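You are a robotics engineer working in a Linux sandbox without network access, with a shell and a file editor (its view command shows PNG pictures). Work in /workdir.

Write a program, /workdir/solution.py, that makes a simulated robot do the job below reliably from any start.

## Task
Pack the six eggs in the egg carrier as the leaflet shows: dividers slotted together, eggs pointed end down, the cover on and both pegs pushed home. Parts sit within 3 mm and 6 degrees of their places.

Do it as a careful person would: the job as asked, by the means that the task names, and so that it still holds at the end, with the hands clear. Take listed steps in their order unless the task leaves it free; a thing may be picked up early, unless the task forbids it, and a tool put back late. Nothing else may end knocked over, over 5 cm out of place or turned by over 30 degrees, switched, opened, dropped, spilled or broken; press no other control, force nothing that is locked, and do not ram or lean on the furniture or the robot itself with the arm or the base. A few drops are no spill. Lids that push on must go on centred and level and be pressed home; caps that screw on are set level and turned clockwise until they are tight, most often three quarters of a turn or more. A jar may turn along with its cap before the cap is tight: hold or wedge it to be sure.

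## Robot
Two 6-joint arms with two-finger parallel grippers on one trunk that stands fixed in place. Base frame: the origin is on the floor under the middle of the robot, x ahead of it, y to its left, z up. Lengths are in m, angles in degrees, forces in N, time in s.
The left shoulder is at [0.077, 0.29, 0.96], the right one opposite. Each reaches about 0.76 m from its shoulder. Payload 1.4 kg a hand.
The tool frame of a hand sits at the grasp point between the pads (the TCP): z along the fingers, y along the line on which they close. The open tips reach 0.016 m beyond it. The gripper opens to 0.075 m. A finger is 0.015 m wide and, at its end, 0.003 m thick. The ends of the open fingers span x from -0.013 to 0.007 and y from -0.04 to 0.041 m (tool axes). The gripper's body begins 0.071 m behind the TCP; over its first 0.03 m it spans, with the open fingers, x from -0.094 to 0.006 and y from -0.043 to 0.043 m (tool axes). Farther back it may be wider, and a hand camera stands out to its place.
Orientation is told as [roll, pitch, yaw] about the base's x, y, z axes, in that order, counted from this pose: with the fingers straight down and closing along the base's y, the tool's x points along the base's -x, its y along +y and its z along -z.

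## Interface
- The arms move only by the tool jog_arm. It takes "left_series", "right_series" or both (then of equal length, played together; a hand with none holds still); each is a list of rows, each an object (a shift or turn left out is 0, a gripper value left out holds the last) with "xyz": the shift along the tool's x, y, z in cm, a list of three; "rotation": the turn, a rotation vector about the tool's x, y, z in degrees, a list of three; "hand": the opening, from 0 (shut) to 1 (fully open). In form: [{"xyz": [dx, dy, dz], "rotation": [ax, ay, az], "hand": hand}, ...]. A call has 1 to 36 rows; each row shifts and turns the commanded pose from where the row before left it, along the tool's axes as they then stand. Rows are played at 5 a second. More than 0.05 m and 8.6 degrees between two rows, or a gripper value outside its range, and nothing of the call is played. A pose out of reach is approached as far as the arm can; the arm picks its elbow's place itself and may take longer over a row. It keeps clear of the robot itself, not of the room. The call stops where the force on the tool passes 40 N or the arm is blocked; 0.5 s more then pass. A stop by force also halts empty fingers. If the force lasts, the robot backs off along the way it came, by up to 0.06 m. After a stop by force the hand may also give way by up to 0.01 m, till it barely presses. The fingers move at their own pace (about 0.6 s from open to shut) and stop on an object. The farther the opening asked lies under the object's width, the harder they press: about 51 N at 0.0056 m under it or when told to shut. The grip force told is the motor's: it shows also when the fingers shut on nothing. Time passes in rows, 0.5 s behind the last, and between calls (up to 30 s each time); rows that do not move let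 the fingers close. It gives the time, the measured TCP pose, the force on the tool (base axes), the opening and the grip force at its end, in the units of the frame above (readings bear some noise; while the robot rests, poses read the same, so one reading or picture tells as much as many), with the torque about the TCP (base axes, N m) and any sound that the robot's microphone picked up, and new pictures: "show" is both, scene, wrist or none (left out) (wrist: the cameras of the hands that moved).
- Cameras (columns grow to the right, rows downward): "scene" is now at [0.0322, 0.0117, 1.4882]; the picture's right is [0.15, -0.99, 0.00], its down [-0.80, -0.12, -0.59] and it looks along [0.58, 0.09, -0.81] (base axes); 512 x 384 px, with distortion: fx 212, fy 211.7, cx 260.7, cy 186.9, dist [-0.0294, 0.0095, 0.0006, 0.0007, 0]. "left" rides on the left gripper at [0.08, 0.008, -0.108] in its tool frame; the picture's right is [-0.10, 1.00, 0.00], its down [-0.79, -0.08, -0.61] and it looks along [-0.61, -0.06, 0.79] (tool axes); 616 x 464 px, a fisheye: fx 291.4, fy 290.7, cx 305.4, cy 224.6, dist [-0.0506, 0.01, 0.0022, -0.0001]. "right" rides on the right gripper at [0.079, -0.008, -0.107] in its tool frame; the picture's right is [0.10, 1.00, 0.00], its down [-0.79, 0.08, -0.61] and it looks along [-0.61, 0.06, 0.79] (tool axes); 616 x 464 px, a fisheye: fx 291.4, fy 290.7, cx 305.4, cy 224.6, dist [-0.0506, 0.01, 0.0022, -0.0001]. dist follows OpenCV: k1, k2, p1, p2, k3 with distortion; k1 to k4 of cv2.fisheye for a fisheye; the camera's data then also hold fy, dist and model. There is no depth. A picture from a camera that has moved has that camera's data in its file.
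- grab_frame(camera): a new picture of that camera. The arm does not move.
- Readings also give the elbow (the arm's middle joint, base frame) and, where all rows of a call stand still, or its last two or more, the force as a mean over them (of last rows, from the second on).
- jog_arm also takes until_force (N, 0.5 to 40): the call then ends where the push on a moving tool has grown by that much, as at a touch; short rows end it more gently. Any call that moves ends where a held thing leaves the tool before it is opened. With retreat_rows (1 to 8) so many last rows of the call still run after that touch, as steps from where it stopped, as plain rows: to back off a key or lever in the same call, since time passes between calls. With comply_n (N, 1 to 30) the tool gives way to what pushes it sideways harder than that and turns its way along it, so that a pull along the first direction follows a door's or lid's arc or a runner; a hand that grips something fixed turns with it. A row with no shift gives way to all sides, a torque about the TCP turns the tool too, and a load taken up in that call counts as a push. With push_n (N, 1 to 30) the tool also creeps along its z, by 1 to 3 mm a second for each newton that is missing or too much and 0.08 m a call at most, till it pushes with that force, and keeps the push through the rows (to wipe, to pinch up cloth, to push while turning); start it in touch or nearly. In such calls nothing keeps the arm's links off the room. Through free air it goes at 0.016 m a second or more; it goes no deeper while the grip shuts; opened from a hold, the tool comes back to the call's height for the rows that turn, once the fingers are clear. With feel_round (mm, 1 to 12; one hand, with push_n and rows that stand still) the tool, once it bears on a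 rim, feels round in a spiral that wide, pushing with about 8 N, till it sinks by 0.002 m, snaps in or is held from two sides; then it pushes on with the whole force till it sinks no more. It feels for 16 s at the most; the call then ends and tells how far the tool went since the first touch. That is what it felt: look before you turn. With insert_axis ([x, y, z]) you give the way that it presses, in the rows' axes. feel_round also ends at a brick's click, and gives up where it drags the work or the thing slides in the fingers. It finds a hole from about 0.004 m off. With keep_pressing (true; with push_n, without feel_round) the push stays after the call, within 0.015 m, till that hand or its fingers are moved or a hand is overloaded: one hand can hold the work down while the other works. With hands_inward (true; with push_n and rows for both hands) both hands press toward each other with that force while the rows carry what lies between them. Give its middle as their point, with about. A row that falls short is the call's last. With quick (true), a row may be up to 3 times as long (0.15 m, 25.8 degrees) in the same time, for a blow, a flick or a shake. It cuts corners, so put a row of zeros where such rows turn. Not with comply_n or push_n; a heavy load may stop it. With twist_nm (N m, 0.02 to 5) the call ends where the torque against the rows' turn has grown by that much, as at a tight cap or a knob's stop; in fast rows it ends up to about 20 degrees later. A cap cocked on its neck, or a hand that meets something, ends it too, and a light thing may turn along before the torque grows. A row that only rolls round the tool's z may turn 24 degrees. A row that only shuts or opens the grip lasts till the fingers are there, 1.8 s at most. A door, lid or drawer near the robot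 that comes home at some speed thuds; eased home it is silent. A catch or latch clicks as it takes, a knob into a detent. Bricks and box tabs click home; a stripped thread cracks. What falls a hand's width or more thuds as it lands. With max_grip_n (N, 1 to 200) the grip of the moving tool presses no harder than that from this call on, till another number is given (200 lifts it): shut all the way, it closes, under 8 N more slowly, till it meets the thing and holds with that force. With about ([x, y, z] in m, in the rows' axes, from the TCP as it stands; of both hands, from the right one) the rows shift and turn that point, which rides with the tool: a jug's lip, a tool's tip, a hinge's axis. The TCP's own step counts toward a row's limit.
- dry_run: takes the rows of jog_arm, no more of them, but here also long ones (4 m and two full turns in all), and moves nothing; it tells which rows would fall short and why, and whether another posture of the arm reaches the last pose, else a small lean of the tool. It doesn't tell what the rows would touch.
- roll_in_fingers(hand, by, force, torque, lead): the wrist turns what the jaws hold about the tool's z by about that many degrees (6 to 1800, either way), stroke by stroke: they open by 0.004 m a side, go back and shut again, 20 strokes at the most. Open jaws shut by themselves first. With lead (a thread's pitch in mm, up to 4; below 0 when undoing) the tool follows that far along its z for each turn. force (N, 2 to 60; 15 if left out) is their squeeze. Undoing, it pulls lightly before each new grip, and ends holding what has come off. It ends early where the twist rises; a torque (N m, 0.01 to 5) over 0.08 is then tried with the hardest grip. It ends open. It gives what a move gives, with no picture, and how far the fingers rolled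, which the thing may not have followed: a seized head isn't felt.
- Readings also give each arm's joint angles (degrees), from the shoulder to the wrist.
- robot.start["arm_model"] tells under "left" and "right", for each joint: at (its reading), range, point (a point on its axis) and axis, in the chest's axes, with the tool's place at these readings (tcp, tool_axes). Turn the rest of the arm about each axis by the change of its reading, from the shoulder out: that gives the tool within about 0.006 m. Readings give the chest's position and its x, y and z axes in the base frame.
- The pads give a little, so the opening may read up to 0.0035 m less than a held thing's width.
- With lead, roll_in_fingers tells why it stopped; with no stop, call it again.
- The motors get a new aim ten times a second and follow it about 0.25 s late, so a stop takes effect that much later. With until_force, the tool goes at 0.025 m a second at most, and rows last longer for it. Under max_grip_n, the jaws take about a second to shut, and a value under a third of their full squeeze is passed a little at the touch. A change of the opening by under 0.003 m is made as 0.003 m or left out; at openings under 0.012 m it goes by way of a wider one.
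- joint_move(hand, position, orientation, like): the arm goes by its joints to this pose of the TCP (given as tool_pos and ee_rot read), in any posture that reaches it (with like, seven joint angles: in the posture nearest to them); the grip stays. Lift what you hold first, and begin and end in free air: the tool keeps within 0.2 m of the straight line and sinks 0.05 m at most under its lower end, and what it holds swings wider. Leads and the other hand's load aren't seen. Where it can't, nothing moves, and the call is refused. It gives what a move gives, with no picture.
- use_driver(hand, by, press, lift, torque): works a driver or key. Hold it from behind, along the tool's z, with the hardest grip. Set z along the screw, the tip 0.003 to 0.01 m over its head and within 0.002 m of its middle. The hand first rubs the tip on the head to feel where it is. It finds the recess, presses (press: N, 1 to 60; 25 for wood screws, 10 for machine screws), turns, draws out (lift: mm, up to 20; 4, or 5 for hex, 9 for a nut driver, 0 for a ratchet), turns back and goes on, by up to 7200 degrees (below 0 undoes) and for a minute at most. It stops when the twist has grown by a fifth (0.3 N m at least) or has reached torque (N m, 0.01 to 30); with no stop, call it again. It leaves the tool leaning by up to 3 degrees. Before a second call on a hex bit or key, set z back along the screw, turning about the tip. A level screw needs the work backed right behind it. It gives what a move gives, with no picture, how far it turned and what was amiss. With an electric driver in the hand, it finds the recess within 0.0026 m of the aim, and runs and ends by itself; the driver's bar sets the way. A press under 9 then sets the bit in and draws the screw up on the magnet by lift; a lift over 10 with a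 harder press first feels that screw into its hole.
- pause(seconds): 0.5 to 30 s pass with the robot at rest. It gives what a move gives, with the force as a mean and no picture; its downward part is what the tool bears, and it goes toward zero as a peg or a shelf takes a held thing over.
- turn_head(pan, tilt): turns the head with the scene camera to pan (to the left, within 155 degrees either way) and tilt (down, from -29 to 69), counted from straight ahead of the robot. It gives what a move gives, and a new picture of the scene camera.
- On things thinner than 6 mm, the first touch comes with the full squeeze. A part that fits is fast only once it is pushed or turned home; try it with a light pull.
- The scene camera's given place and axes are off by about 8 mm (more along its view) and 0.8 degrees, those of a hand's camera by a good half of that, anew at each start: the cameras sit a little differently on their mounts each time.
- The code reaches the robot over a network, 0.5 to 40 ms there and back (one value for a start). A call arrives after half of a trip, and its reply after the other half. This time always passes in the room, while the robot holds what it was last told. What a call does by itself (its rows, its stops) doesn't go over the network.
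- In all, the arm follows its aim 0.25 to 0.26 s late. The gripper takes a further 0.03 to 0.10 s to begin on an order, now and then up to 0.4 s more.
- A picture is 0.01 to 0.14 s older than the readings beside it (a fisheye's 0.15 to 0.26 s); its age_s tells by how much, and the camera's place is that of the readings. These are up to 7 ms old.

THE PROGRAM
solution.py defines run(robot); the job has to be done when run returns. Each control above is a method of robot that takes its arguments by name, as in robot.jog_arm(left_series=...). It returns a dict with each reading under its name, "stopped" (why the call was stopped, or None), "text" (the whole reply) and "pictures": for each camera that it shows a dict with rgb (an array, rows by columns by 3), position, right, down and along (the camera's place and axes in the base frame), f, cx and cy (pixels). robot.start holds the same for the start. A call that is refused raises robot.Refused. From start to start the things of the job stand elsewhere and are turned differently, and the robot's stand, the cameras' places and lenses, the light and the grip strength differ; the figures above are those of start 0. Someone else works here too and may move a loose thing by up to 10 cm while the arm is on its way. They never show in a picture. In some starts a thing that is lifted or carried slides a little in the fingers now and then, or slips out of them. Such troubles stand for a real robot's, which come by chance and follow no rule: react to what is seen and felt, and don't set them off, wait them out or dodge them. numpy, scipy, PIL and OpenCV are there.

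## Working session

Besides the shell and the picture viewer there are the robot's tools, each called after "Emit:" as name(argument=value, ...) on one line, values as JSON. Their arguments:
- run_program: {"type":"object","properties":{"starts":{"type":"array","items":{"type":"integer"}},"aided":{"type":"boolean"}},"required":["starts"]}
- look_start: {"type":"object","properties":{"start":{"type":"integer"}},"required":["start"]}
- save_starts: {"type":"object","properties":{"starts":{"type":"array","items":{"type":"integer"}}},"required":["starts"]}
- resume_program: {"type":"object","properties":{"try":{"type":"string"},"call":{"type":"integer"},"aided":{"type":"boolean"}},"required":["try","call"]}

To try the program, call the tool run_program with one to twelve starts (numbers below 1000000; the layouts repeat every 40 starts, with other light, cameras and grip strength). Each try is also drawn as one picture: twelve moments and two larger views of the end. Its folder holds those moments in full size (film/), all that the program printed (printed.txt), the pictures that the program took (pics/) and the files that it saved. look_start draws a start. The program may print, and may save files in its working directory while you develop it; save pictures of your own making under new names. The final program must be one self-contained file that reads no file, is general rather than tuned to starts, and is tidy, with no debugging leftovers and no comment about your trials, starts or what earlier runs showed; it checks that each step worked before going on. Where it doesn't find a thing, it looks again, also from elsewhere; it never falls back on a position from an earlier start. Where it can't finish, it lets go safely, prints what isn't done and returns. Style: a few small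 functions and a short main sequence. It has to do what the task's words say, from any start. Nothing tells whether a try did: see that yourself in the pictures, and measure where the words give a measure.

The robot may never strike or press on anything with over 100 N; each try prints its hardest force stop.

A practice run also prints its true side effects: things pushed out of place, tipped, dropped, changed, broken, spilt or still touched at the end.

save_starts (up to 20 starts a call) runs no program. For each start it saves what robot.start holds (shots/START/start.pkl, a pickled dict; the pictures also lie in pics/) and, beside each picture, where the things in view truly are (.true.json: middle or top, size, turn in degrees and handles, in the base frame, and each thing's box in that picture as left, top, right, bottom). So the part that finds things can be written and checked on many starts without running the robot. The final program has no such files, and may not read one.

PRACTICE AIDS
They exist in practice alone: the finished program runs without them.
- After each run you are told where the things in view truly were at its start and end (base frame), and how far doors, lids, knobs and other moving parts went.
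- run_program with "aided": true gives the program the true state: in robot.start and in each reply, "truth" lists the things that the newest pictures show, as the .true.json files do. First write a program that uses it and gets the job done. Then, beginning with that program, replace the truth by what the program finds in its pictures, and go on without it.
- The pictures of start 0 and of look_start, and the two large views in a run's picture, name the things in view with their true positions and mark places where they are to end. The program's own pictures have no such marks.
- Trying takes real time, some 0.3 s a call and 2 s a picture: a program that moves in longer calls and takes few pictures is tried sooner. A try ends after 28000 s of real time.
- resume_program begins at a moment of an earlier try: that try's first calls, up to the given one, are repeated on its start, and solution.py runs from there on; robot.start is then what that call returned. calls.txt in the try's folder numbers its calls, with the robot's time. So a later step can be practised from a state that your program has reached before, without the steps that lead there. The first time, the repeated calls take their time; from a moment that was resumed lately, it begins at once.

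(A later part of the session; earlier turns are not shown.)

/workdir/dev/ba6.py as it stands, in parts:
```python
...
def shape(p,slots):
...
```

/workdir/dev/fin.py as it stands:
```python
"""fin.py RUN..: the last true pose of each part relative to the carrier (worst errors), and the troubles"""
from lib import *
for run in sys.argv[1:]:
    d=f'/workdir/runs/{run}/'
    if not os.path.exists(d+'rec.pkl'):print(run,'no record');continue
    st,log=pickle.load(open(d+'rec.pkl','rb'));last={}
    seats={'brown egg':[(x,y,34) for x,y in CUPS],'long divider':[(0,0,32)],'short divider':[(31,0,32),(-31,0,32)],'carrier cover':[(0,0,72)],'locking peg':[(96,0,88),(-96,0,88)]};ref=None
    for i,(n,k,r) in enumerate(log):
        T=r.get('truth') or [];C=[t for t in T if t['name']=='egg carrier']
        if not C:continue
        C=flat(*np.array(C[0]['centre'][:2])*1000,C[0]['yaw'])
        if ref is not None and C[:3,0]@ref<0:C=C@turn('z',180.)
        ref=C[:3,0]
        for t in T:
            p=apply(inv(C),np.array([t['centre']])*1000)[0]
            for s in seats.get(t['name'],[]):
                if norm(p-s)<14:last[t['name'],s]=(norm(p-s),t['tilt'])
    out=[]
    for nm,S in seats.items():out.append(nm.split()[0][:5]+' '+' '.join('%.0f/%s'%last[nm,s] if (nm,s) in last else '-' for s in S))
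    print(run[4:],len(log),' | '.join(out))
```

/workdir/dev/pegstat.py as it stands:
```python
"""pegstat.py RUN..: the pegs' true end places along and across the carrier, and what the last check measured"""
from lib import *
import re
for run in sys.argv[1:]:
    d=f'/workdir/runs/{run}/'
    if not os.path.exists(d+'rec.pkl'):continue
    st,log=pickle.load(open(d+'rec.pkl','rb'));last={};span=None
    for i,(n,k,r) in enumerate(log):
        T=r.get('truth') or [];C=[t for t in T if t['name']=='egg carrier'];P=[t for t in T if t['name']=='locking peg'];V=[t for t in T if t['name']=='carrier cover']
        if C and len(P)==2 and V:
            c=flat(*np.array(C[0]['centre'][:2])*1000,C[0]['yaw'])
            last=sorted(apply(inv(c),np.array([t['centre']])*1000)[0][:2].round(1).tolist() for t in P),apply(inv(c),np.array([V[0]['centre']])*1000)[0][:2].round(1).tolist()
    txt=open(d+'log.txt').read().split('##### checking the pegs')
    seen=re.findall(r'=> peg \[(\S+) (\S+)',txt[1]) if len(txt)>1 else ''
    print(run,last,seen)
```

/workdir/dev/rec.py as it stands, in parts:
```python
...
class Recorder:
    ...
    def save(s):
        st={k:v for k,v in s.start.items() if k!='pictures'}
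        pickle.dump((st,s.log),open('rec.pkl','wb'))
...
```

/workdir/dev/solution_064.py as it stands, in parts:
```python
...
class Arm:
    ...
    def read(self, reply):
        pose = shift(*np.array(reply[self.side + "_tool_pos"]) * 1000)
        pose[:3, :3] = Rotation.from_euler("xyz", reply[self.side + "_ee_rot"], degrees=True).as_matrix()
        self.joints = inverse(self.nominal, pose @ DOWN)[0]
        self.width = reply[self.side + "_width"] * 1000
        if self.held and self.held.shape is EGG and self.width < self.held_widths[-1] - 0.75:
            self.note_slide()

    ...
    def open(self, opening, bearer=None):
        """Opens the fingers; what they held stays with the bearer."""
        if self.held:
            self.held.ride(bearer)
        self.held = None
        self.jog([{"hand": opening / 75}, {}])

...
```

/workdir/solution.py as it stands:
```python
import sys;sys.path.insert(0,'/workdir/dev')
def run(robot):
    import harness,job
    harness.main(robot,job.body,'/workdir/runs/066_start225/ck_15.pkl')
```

```bash
cd /workdir; cp dev/solution_064.py solution.py; d=$(ls -d runs/067_* | head -1); echo $d; cut -c1-200 $d/log.txt; cd dev; python3 pegstat.py $(basename $d); python3 fin.py $(basename $d)
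```

```text
runs/067_start225
   0  ##### checking the pegs
   1  travel l [328.5 41.0 935.0] q [-42.  27.  82.  65.   0.   1.]
   3    see l carrier 0.95 moved [-0.3 -0.9 1.3 0.1 0.2 0.6]
   3    see l peg 0.85 moved [1.5 -0.1 -1.5 0.0 0.0 -0.1]
   3  => peg [-95.9 1.5 76.5] ypr [-0.1 0.0 -0.1] F [0.0 1.1 -0.2]
   4  travel l [260.0 420.0 990.0] q [ 27.  -5. 107.  74.  -4. -27.]
   5  travel r [348.1 -27.7 908.1] q [44. 36. 72. 68.  0. -0.]
   7    see r carrier 0.86 moved [0.1 -0.6 -0.2 -0.2 0.4 0.1]
   7    see r peg 0.78 moved [-1.2 -1.3 -1.9 0.0 0.1 -1.0]
   7  => peg [97.2 -1.2 76.0] ypr [179.0 -0.0 0.1] F [-2.0 -1.9 -0.7]
   7  PUSH_PEG_HOME peg
   7    APPROACH carrier
   8      travel r [340.7 -111.8 899.1] q [ 31.  25.  93.  62.   1. -28.]
  10      see r carrier 0.93 moved [2.1 -2.4 -1.0 0.3 -0.8 -0.3]
  17      slide r 7 calls way [-0.1 -3.5 -28.4] err [0.7 0.4 0.1 0.1 -0.0 0.1] lead [-1.4 0.2 -2.6]
  19      see r carrier 0.88 moved [0.6 0.1 -1.0 0.2 -0.4 0.0]
  30      slide r 11 calls way [-0.9 -0.1 -23.6] err [-0.2 -0.3 -0.7 -0.3 -0.1 0.2] lead [-0.8 0.4 0.4]
  32      see r carrier 0.81 moved [-0.3 0.8 0.2 -0.1 -0.6 0.2]
  34      slide r 2 calls way [-0.6 1.0 0.9] err [-0.2 -0.1 0.5 -0.0 0.2 0.0] lead [-1.4 0.6 0.6]
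  36      see r carrier 0.79 moved [1.0 0.7 0.1 0.4 -0.6 0.0]
  37    shut r 27.0
  46    slide r 7 calls way [0.0 0.0 45.0] err [0.5 1.1 1.5 0.2 -0.4 0.2] lead [-0.1 0.7 2.2]
  46    APPROVE peg
  48        see r carrier 0.88 moved [-0.4 -3.4 -0.5 -0.2 0.6 0.3]
  48        see r peg 0.84 moved [-1.0 0.0 0.3 -0.1 0.1 0.3]
  48      => peg [95.9 -1.0 78.3] ypr [-179.7 0.1 0.1] F [-0.1 -0.4 -0.2]
  48  CHECKPOINT 16
  48  ##### finish
  49  travel r [260.0 -320.0 990.0] q [ -5. -16. 115.  70.   1.   6.]
067_start225 ([[-96.0, -0.3], [96.0, -0.7]], [2.0, -0.0]) [('-95.9', '1.5'), ('97.2', '-1.2'), ('95.9', '-1.0')]
start225 49 brown 0/0 1/1 0/1 1/1 0/0 1/3 | long 1/0 | short 0/0 1/0 | carri 2/0 | locki 1/0 0/0
```

```bash
cd /workdir; cat src/*.py > solution.py; cp solution.py dev/solution_068.py; cp -r src dev/src_068; diff solution.py dev/solution_064.py; python3 -c "import ast;ast.parse(open('solution.py').read());print('ok')"; grep -n -E "open\(|pickle|truth|/workdir" solution.py; for n in 232 233 234 237 201 202 203 207 208 209 210 212; do ls -d runs/*_start$n 2>/dev/null; done
```

```text
1826c1826
<     """Looks at both pegs once more, and pushes home one that has crept out, as it does when the cover shifts."""
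---
>     """Looks at both pegs once more, and pushes home one that has crept out."""
1835,1836c1835
<         crept = -(inv(cell.carrier.pose @ seat) @ peg.pose)[0, 3]
<         if crept < 0.7 and sits(cell, peg, seat, arm):
---
>         if sits(cell, peg, seat, arm):
ok
790:    def open(self, opening, bearer=None):
1336:    arm.open(opening, bearer)
1548:    arm.open(8)
```

Emit:
run_program(starts=[232,233,234,237,201,202,203,207,208,209,210,212])

```text
start 232: the program ran to its end; ended at 1629 s after 1485 calls; force stops 0; side effects: none; picture: runs/068_start232/film.png
truly, at the start (base frame, m): egg carrier middle [0.404, 0.049, 0.791], turned -137.0 degrees; long divider middle [0.41, 0.34, 0.76], turned -90.0 degrees; short divider middle [0.46, 0.34, 0.76], turned -90.0 degrees; short divider middle [0.51, 0.34, 0.76], turned -90.0 degrees; brown egg middle [0.247, -0.175, 0.774], turned -90.0 degrees; brown egg middle [0.322, -0.175, 0.774], turned -90.0 degrees; brown egg middle [0.247, -0.25, 0.774], turned -90.0 degrees; brown egg middle [0.322, -0.25, 0.774], turned -90.0 degrees; brown egg middle [0.247, -0.325, 0.774], turned -90.0 degrees; brown egg middle [0.322, -0.325, 0.774], turned -90.0 degrees; carrier cover middle [0.26, 0.344, 0.768], turned -90.0 degrees; locking peg middle [0.512, -0.158, 0.75], turned 32.0 degrees; locking peg middle [0.447, -0.182, 0.75], turned -63.0 degrees; leaflet middle [0.697, -0.008, 0.873], turned -103.0 degrees
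truly, at the end (base frame, m): egg carrier middle [0.336, -0.002, 0.791], turned -91.0 degrees; carrier cover middle [0.336, -0.002, 0.812], turned 90.0 degrees; locking peg middle [0.337, 0.094, 0.828], turned 89.0 degrees; locking peg middle [0.335, -0.099, 0.828], turned -91.0 degrees

start 233: the program ran to its end; ended at 1459 s after 1448 calls; force stops 0; side effects: none; picture: runs/068_start233/film.png
truly, at the start (base frame, m): egg carrier middle [0.455, 0.169, 0.791], turned -38.0 degrees; long divider middle [0.46, 0.44, 0.76], turned -90.0 degrees; short divider middle [0.51, 0.44, 0.76], turned -90.0 degrees; short divider middle [0.56, 0.44, 0.76], turned -90.0 degrees; brown egg middle [0.297, -0.075, 0.774], turned -90.0 degrees; brown egg middle [0.372, -0.075, 0.774], turned -90.0 degrees; brown egg middle [0.297, -0.15, 0.774], turned -90.0 degrees; brown egg middle [0.372, -0.15, 0.774], turned -90.0 degrees; brown egg middle [0.318, -0.33, 0.768], turned -4.0 degrees; brown egg middle [0.429, -0.279, 0.768], turned 28.0 degrees; carrier cover middle [0.319, 0.481, 0.768], turned -85.0 degrees; locking peg middle [0.505, -0.06, 0.75], turned 147.0 degrees; locking peg middle [0.506, -0.134, 0.75], turned -60.0 degrees
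truly, at the end (base frame, m): egg carrier middle [0.337, 0.09, 0.791], turned -90.0 degrees; carrier cover middle [0.336, 0.091, 0.812], turned 90.0 degrees; locking peg middle [0.336, 0.186, 0.828], turned 90.0 degrees; locking peg middle [0.336, -0.006, 0.828], turned -90.0 degrees

start 234: the program ran to its end; ended at 1470 s after 1456 calls; force stops 0; side effects: none; picture: runs/068_start234/film.png
truly, at the start (base frame, m): egg carrier middle [0.446, -0.043, 0.791], turned -118.0 degrees; long divider middle [0.51, 0.29, 0.76], turned -90.0 degrees; short divider middle [0.56, 0.29, 0.76], turned -90.0 degrees; short divider middle [0.61, 0.29, 0.76], turned -90.0 degrees; brown egg middle [0.348, -0.225, 0.774], turned -90.0 degrees; brown egg middle [0.423, -0.225, 0.774], turned -90.0 degrees; brown egg middle [0.348, -0.3, 0.774], turned -90.0 degrees; brown egg middle [0.423, -0.3, 0.774], turned -90.0 degrees; brown egg middle [0.456, -0.451, 0.768], turned 71.0 degrees; brown egg middle [0.474, -0.376, 0.768], turned -178.0 degrees; carrier cover middle [0.374, 0.283, 0.768], turned -82.0 degrees; locking peg middle [0.603, -0.249, 0.75], turned -160.0 degrees; locking peg middle [0.557, -0.398, 0.75], turned -34.0 degrees
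truly, at the end (base frame, m): egg carrier middle [0.335, -0.002, 0.791], turned -91.0 degrees; carrier cover middle [0.336, -0.001, 0.812], turned -91.0 degrees; locking peg middle [0.336, 0.094, 0.828], turned 89.0 degrees; locking peg middle [0.334, -0.098, 0.828], turned -91.0 degrees

start 237: the program ran to its end; ended at 1526 s after 1554 calls; force stops 0; side effects: none; picture: runs/068_start237/film.png
truly, at the start (base frame, m): egg carrier middle [0.542, 0.169, 0.791], turned 7.0 degrees; long divider middle [0.56, 0.44, 0.76], turned -90.0 degrees; short divider middle [0.61, 0.44, 0.76], turned -90.0 degrees; short divider middle [0.66, 0.44, 0.76], turned -90.0 degrees; brown egg middle [0.398, -0.075, 0.774], turned -90.0 degrees; brown egg middle [0.473, -0.075, 0.774], turned -90.0 degrees; brown egg middle [0.398, -0.15, 0.774], turned -90.0 degrees; brown egg middle [0.473, -0.15, 0.774], turned -90.0 degrees; brown egg middle [0.397, -0.225, 0.774], turned -90.0 degrees; brown egg middle [0.472, -0.225, 0.774], turned -90.0 degrees; carrier cover middle [0.426, 0.483, 0.768], turned -100.0 degrees; locking peg middle [0.651, 0.027, 0.75], turned -79.0 degrees; locking peg middle [0.622, -0.169, 0.75], turned -35.0 degrees
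truly, at the end (base frame, m): egg carrier middle [0.378, 0.093, 0.791], turned -89.0 degrees; carrier cover middle [0.378, 0.094, 0.812], turned 91.0 degrees; locking peg middle [0.379, -0.003, 0.828], turned -89.0 degrees; locking peg middle [0.376, 0.19, 0.828], turned 90.0 degrees

start 201: the program ran to its end; ended at 1484 s after 1540 calls; force stops 0; side effects: none; picture: runs/068_start201/film.png
truly, at the start (base frame, m): egg carrier middle [0.532, 0.185, 0.791], turned -123.0 degrees; long divider middle [0.51, 0.49, 0.76], turned -90.0 degrees; short divider middle [0.56, 0.49, 0.76], turned -90.0 degrees; short divider middle [0.61, 0.49, 0.76], turned -90.0 degrees; brown egg middle [0.347, -0.025, 0.774], turned -90.0 degrees; brown egg middle [0.534, -0.038, 0.768], turned 23.0 degrees; brown egg middle [0.347, -0.1, 0.774], turned -90.0 degrees; brown egg middle [0.422, -0.1, 0.774], turned -90.0 degrees; brown egg middle [0.412, -0.253, 0.768], turned -151.0 degrees; brown egg middle [0.422, -0.175, 0.774], turned -90.0 degrees; carrier cover middle [0.389, 0.484, 0.768], turned 80.0 degrees; locking peg middle [0.617, -0.01, 0.75], turned 119.0 degrees; locking peg middle [0.517, -0.19, 0.75], turned -58.0 degrees
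truly, at the end (base frame, m): egg carrier middle [0.341, 0.143, 0.791], turned -90.0 degrees; brown egg middle [0.31, 0.081, 0.774], turned -55.0 degrees; carrier cover middle [0.34, 0.143, 0.812], turned -91.0 degrees; locking peg middle [0.341, 0.239, 0.828], turned 89.0 degrees; locking peg middle [0.34, 0.046, 0.828], turned -90.0 degrees

start 202: the program ran to its end; ended at 1514 s after 1497 calls; force stops 0; side effects: none; picture: runs/068_start202/film.png
truly, at the start (base frame, m): egg carrier middle [0.479, 0.166, 0.791], turned -172.0 degrees; long divider middle [0.46, 0.44, 0.76], turned -90.0 degrees; short divider middle [0.51, 0.44, 0.76], turned -90.0 degrees; short divider middle [0.56, 0.44, 0.76], turned -90.0 degrees; brown egg middle [0.297, -0.075, 0.774], turned -90.0 degrees; brown egg middle [0.517, 0.012, 0.768], turned 145.0 degrees; brown egg middle [0.297, -0.15, 0.774], turned -90.0 degrees; brown egg middle [0.372, -0.15, 0.774], turned -90.0 degrees; brown egg middle [0.297, -0.225, 0.774], turned -90.0 degrees; brown egg middle [0.372, -0.225, 0.774], turned -90.0 degrees; carrier cover middle [0.319, 0.429, 0.768], turned -111.0 degrees; locking peg middle [0.496, -0.078, 0.75], turned 77.0 degrees; locking peg middle [0.475, -0.248, 0.75], turned -75.0 degrees
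truly, at the end (base frame, m): egg carrier middle [0.336, 0.09, 0.791], turned 90.0 degrees; carrier cover middle [0.336, 0.09, 0.812], turned 90.0 degrees; locking peg middle [0.336, 0.186, 0.828], turned 90.0 degrees; locking peg middle [0.337, -0.006, 0.828], turned -90.0 degrees

start 203: the program ran to its end; ended at 1413 s after 1429 calls; force stops 0; side effects: none; picture: runs/068_start203/film.png
truly, at the start (base frame, m): egg carrier middle [0.399, -0.029, 0.791], turned -21.0 degrees; long divider middle [0.46, 0.29, 0.76], turned -90.0 degrees; short divider middle [0.51, 0.29, 0.76], turned -90.0 degrees; short divider middle [0.56, 0.29, 0.76], turned -90.0 degrees; brown egg middle [0.297, -0.225, 0.774], turned -90.0 degrees; brown egg middle [0.372, -0.225, 0.774], turned -90.0 degrees; brown egg middle [0.297, -0.3, 0.774], turned -90.0 degrees; brown egg middle [0.372, -0.3, 0.774], turned -90.0 degrees; brown egg middle [0.297, -0.375, 0.774], turned -90.0 degrees; brown egg middle [0.372, -0.375, 0.774], turned -90.0 degrees; carrier cover middle [0.315, 0.404, 0.768], turned -104.0 degrees; locking peg middle [0.587, -0.15, 0.75], turned 50.0 degrees; locking peg middle [0.448, -0.393, 0.75], turned -95.0 degrees
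truly, at the end (base frame, m): egg carrier middle [0.335, 0.003, 0.791], turned -89.0 degrees; carrier cover middle [0.335, 0.004, 0.812], turned 91.0 degrees; locking peg middle [0.334, 0.099, 0.828], turned 91.0 degrees; locking peg middle [0.335, -0.093, 0.828], turned -89.0 degrees

start 207: the program ran to its end; ended at 1493 s after 1520 calls; force stops 0; side effects: none; picture: runs/068_start207/film.png
truly, at the start (base frame, m): egg carrier middle [0.493, 0.088, 0.791], turned 74.0 degrees; long divider middle [0.51, 0.39, 0.76], turned -90.0 degrees; short divider middle [0.56, 0.39, 0.76], turned -90.0 degrees; short divider middle [0.61, 0.39, 0.76], turned -90.0 degrees; brown egg middle [0.347, -0.125, 0.774], turned -90.0 degrees; brown egg middle [0.505, -0.108, 0.768], turned 114.0 degrees; brown egg middle [0.347, -0.2, 0.774], turned -90.0 degrees; brown egg middle [0.422, -0.2, 0.774], turned -90.0 degrees; brown egg middle [0.347, -0.275, 0.774], turned -90.0 degrees; brown egg middle [0.422, -0.275, 0.774], turned -90.0 degrees; carrier cover middle [0.387, 0.463, 0.768], turned 75.0 degrees; locking peg middle [0.661, -0.087, 0.75], turned 21.0 degrees; locking peg middle [0.627, -0.205, 0.75], turned -90.0 degrees
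truly, at the end (base frame, m): egg carrier middle [0.336, 0.042, 0.791], turned 91.0 degrees; carrier cover middle [0.335, 0.043, 0.812], turned -89.0 degrees; locking peg middle [0.335, 0.138, 0.828], turned 91.0 degrees; locking peg middle [0.336, -0.054, 0.828], turned -89.0 degrees

start 208: the program ran to its end; ended at 1425 s after 1413 calls; force stops 0; side effects: none; picture: runs/068_start208/film.png
truly, at the start (base frame, m): egg carrier middle [0.466, 0.039, 0.791], turned -162.0 degrees; long divider middle [0.46, 0.39, 0.76], turned -90.0 degrees; short divider middle [0.51, 0.39, 0.76], turned -90.0 degrees; short divider middle [0.56, 0.39, 0.76], turned -90.0 degrees; brown egg middle [0.297, -0.125, 0.774], turned -90.0 degrees; brown egg middle [0.372, -0.125, 0.774], turned -90.0 degrees; brown egg middle [0.297, -0.2, 0.774], turned -90.0 degrees; brown egg middle [0.372, -0.2, 0.774], turned -90.0 degrees; brown egg middle [0.297, -0.275, 0.774], turned -90.0 degrees; brown egg middle [0.372, -0.275, 0.774], turned -90.0 degrees; carrier cover middle [0.337, 0.331, 0.768], turned -100.0 degrees; locking peg middle [0.46, -0.134, 0.75], turned 49.0 degrees; locking peg middle [0.538, -0.256, 0.75], turned -124.0 degrees
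truly, at the end (base frame, m): egg carrier middle [0.34, 0.035, 0.791], turned -91.0 degrees; carrier cover middle [0.339, 0.035, 0.812], turned 89.0 degrees; locking peg middle [0.341, 0.131, 0.828], turned 89.0 degrees; locking peg middle [0.338, -0.061, 0.828], turned -91.0 degrees

start 209: the program ran to its end; ended at 1530 s after 1589 calls; force stops 0; side effects: none; picture: runs/068_start209/film.png
truly, at the start (base frame, m): egg carrier middle [0.463, 0.078, 0.791], turned 52.0 degrees; long divider middle [0.51, 0.34, 0.76], turned -90.0 degrees; short divider middle [0.56, 0.34, 0.76], turned -90.0 degrees; short divider middle [0.61, 0.34, 0.76], turned -90.0 degrees; brown egg middle [0.347, -0.175, 0.774], turned -90.0 degrees; brown egg middle [0.422, -0.175, 0.774], turned -90.0 degrees; brown egg middle [0.347, -0.25, 0.774], turned -90.0 degrees; brown egg middle [0.422, -0.25, 0.774], turned -90.0 degrees; brown egg middle [0.347, -0.325, 0.774], turned -90.0 degrees; brown egg middle [0.422, -0.325, 0.774], turned -90.0 degrees; carrier cover middle [0.372, 0.383, 0.768], turned 78.0 degrees; locking peg middle [0.539, -0.238, 0.75], turned -120.0 degrees; locking peg middle [0.561, -0.342, 0.75], turned 150.0 degrees
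truly, at the end (base frame, m): egg carrier middle [0.339, -0.001, 0.791], turned 90.0 degrees; carrier cover middle [0.338, -0.001, 0.812], turned -90.0 degrees; locking peg middle [0.338, -0.097, 0.828], turned -90.0 degrees; locking peg middle [0.339, 0.095, 0.828], turned 90.0 degrees

start 210: the program ran to its end; ended at 1508 s after 1543 calls; force stops 0; side effects: none; picture: runs/068_start210/film.png
truly, at the start (base frame, m): egg carrier middle [0.525, 0.041, 0.791], turned 130.0 degrees; long divider middle [0.51, 0.34, 0.76], turned -90.0 degrees; short divider middle [0.56, 0.34, 0.76], turned -90.0 degrees; short divider middle [0.61, 0.34, 0.76], turned -90.0 degrees; brown egg middle [0.347, -0.175, 0.774], turned -90.0 degrees; brown egg middle [0.422, -0.175, 0.774], turned -90.0 degrees; brown egg middle [0.347, -0.25, 0.774], turned -90.0 degrees; brown egg middle [0.422, -0.25, 0.774], turned -90.0 degrees; brown egg middle [0.347, -0.325, 0.774], turned -90.0 degrees; brown egg middle [0.422, -0.325, 0.774], turned -90.0 degrees; carrier cover middle [0.367, 0.352, 0.768], turned 77.0 degrees; locking peg middle [0.52, -0.166, 0.75], turned -39.0 degrees; locking peg middle [0.611, -0.208, 0.75], turned -103.0 degrees
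truly, at the end (base frame, m): egg carrier middle [0.339, 0.003, 0.791], turned 92.0 degrees; carrier cover middle [0.339, 0.003, 0.812], turned -88.0 degrees; locking peg middle [0.342, -0.093, 0.828], turned -88.0 degrees; locking peg middle [0.334, 0.099, 0.828], turned 92.0 degrees

start 212: the program ran to its end; ended at 1652 s after 1686 calls; force stops 0; side effects: none; picture: runs/068_start212/film.png
truly, at the start (base frame, m): egg carrier middle [0.447, 0.162, 0.791], turned -108.0 degrees; long divider middle [0.51, 0.44, 0.76], turned -90.0 degrees; short divider middle [0.56, 0.44, 0.76], turned -90.0 degrees; short divider middle [0.61, 0.44, 0.76], turned -90.0 degrees; brown egg middle [0.348, -0.075, 0.774], turned -90.0 degrees; brown egg middle [0.423, -0.075, 0.774], turned -90.0 degrees; brown egg middle [0.348, -0.15, 0.774], turned -90.0 degrees; brown egg middle [0.423, -0.15, 0.774], turned -90.0 degrees; brown egg middle [0.348, -0.285, 0.768], turned -148.0 degrees; brown egg middle [0.422, -0.225, 0.774], turned -90.0 degrees; carrier cover middle [0.381, 0.451, 0.768], turned -93.0 degrees; locking peg middle [0.573, -0.029, 0.75], turned 160.0 degrees; locking peg middle [0.571, -0.134, 0.75], turned 102.0 degrees
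truly, at the end (base frame, m): egg carrier middle [0.336, 0.09, 0.791], turned -90.0 degrees; carrier cover middle [0.335, 0.091, 0.812], turned 90.0 degrees; locking peg middle [0.336, 0.186, 0.828], turned 90.0 degrees; locking peg middle [0.335, -0.006, 0.828], turned -90.0 degrees
```

```bash
cd /workdir; cmp solution.py dev/solution_068.py && cmp solution.py runs/068_start232/solution.py && echo "solution = tested file"; cat runs/068_*/printed.txt | wc -c; python3 dev/tops.py 068
```

```text
solution = tested file
0
068_start201 [(1146, 1150)]
068_start202 [(1117, 1122)]
068_start203 [(1091, 1095)]
068_start207 [(1148, 1152)]
068_start208 [(1100, 1105)]
068_start209 [(1160, 1164), (1235, 1240)]
068_start210 [(1126, 1131)]
068_start212 [(1133, 1137)]
068_start232 [(1091, 1095), (1179, 1184)]
068_start233 [(1077, 1081)]
068_start234 [(1086, 1090)]
068_start237 [(1117, 1121)]
```

View /workdir/pics/tops0.png

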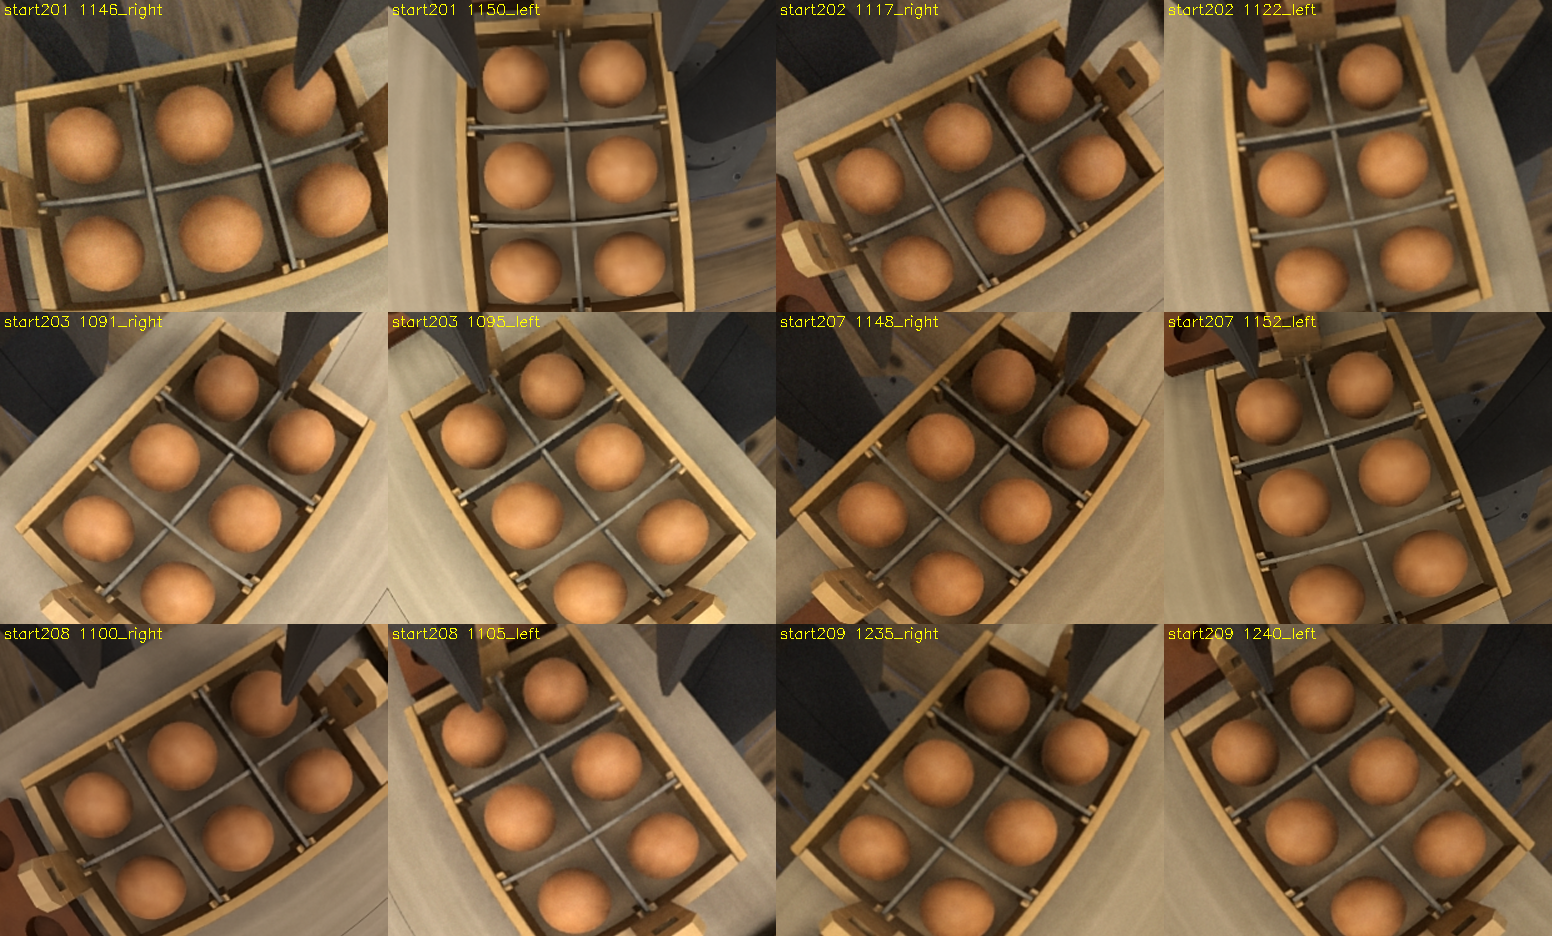

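View /workdir/pics/tops1.png

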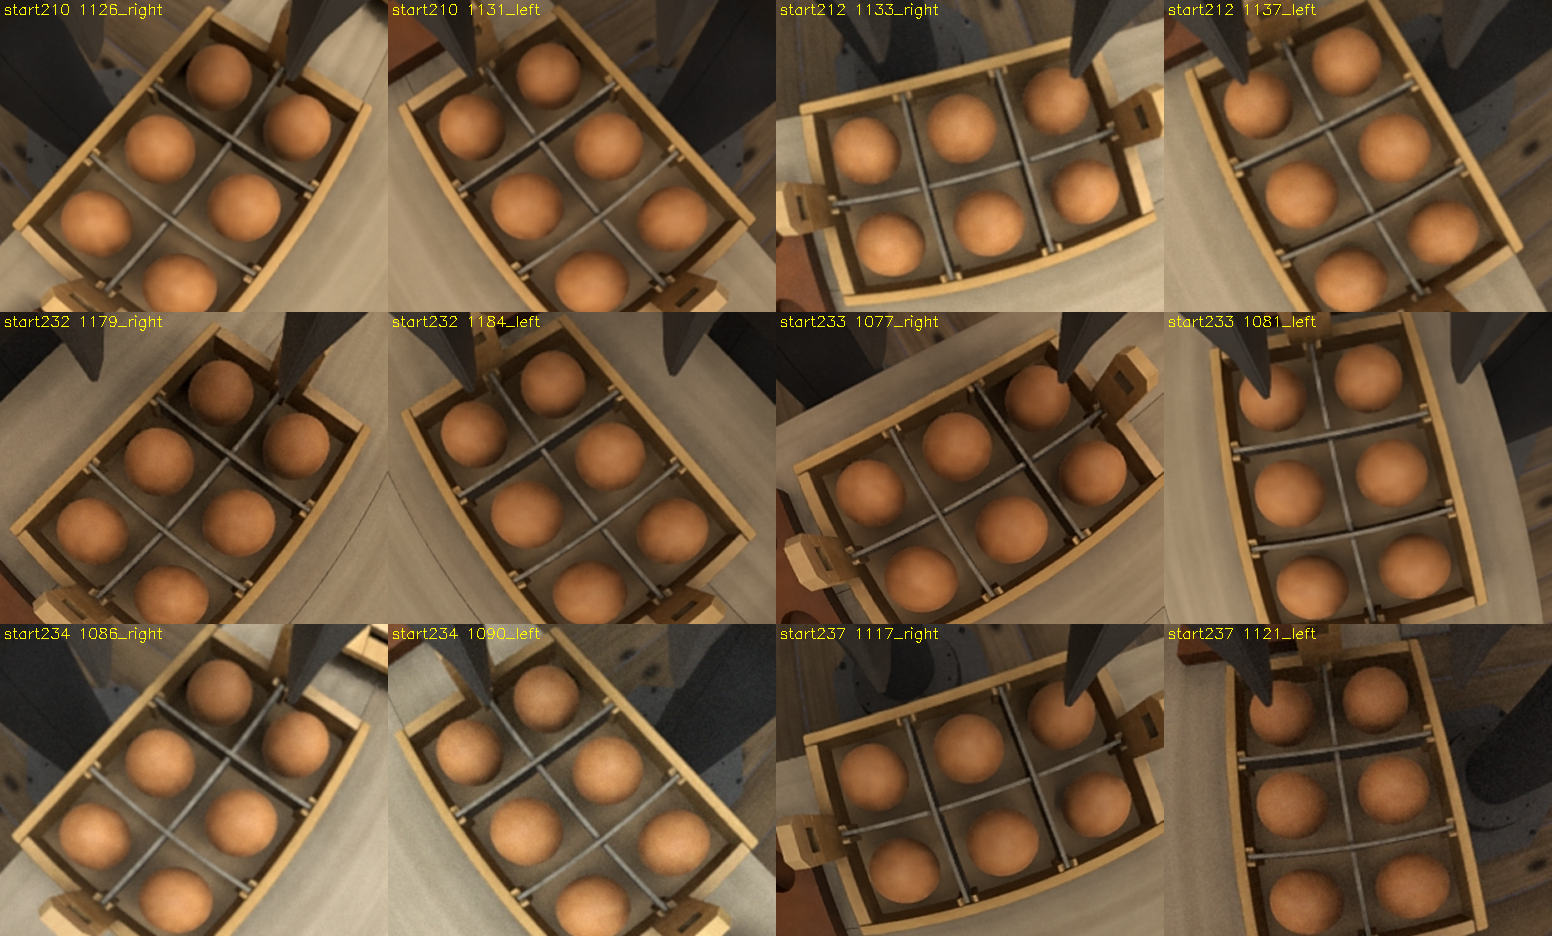

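```bash
cd /workdir; python3 - <<'E'
import glob,os,numpy as np,cv2
from PIL import Image
ims=[]
for d in sorted(glob.glob('runs/068_*')):
    im=np.array(Image.open(sorted(glob.glob(d+'/film/*.png'))[-1]).convert('RGB'));h,w=im.shape[:2]
    im=np.ascontiguousarray(cv2.resize(im[int(h*.15):int(h*.8),int(w*.2):int(w*.9)],(400,280),interpolation=cv2.INTER_CUBIC))
    cv2.putText(im,os.path.basename(d)[4:],(3,14),0,.5,(255,255,0));ims.append(im)
Image.fromarray(np.vstack([np.hstack(ims[i:i+4]) for i in (0,4,8)])).save('pics/ends068.png')
E
```

```text
(no output)
```

View /workdir/pics/ends068.png

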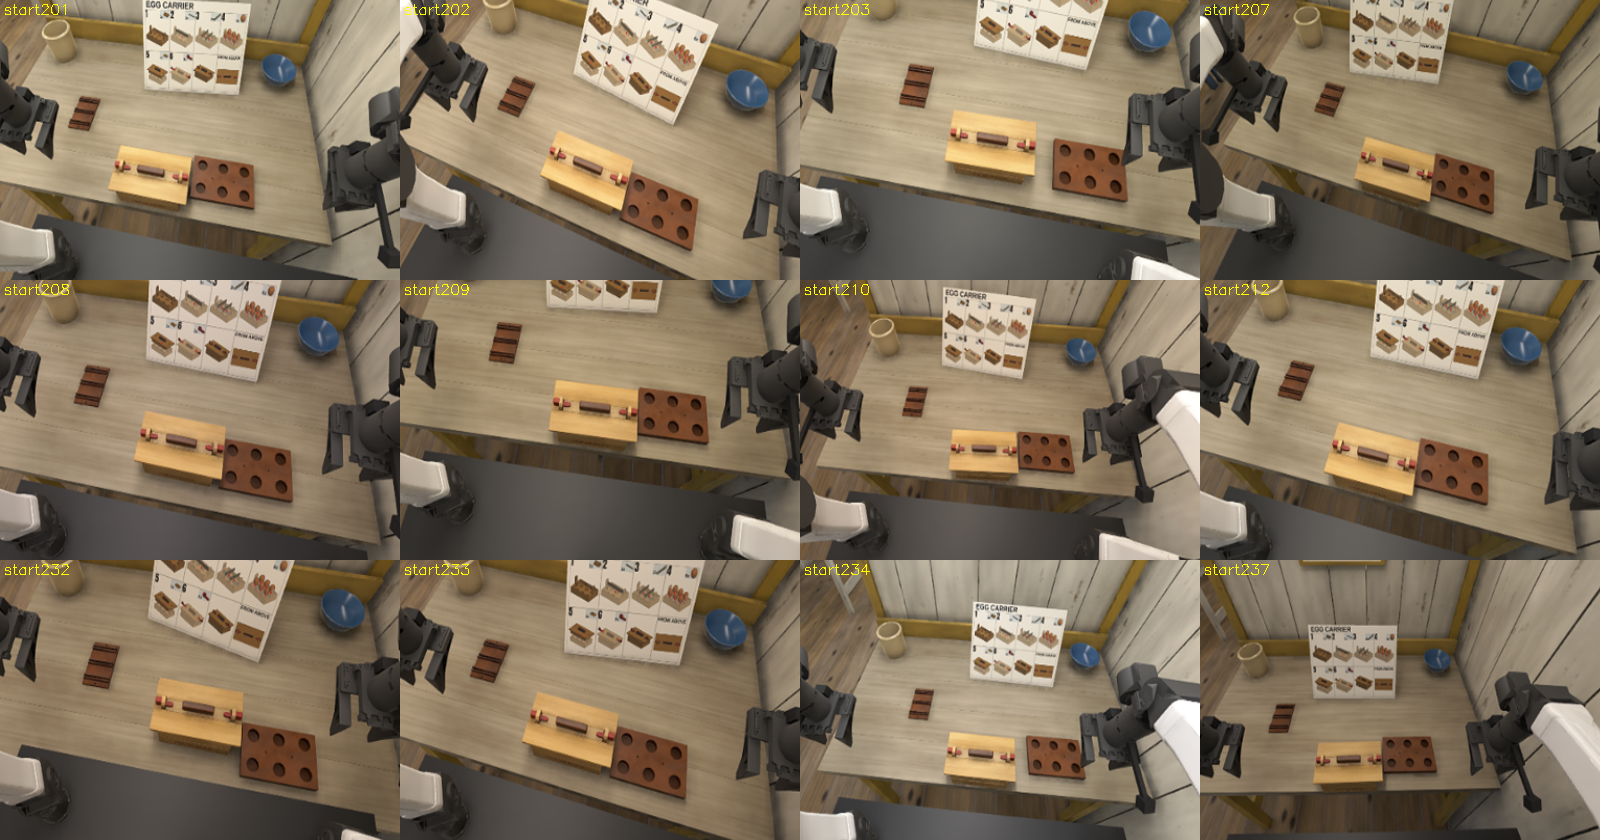

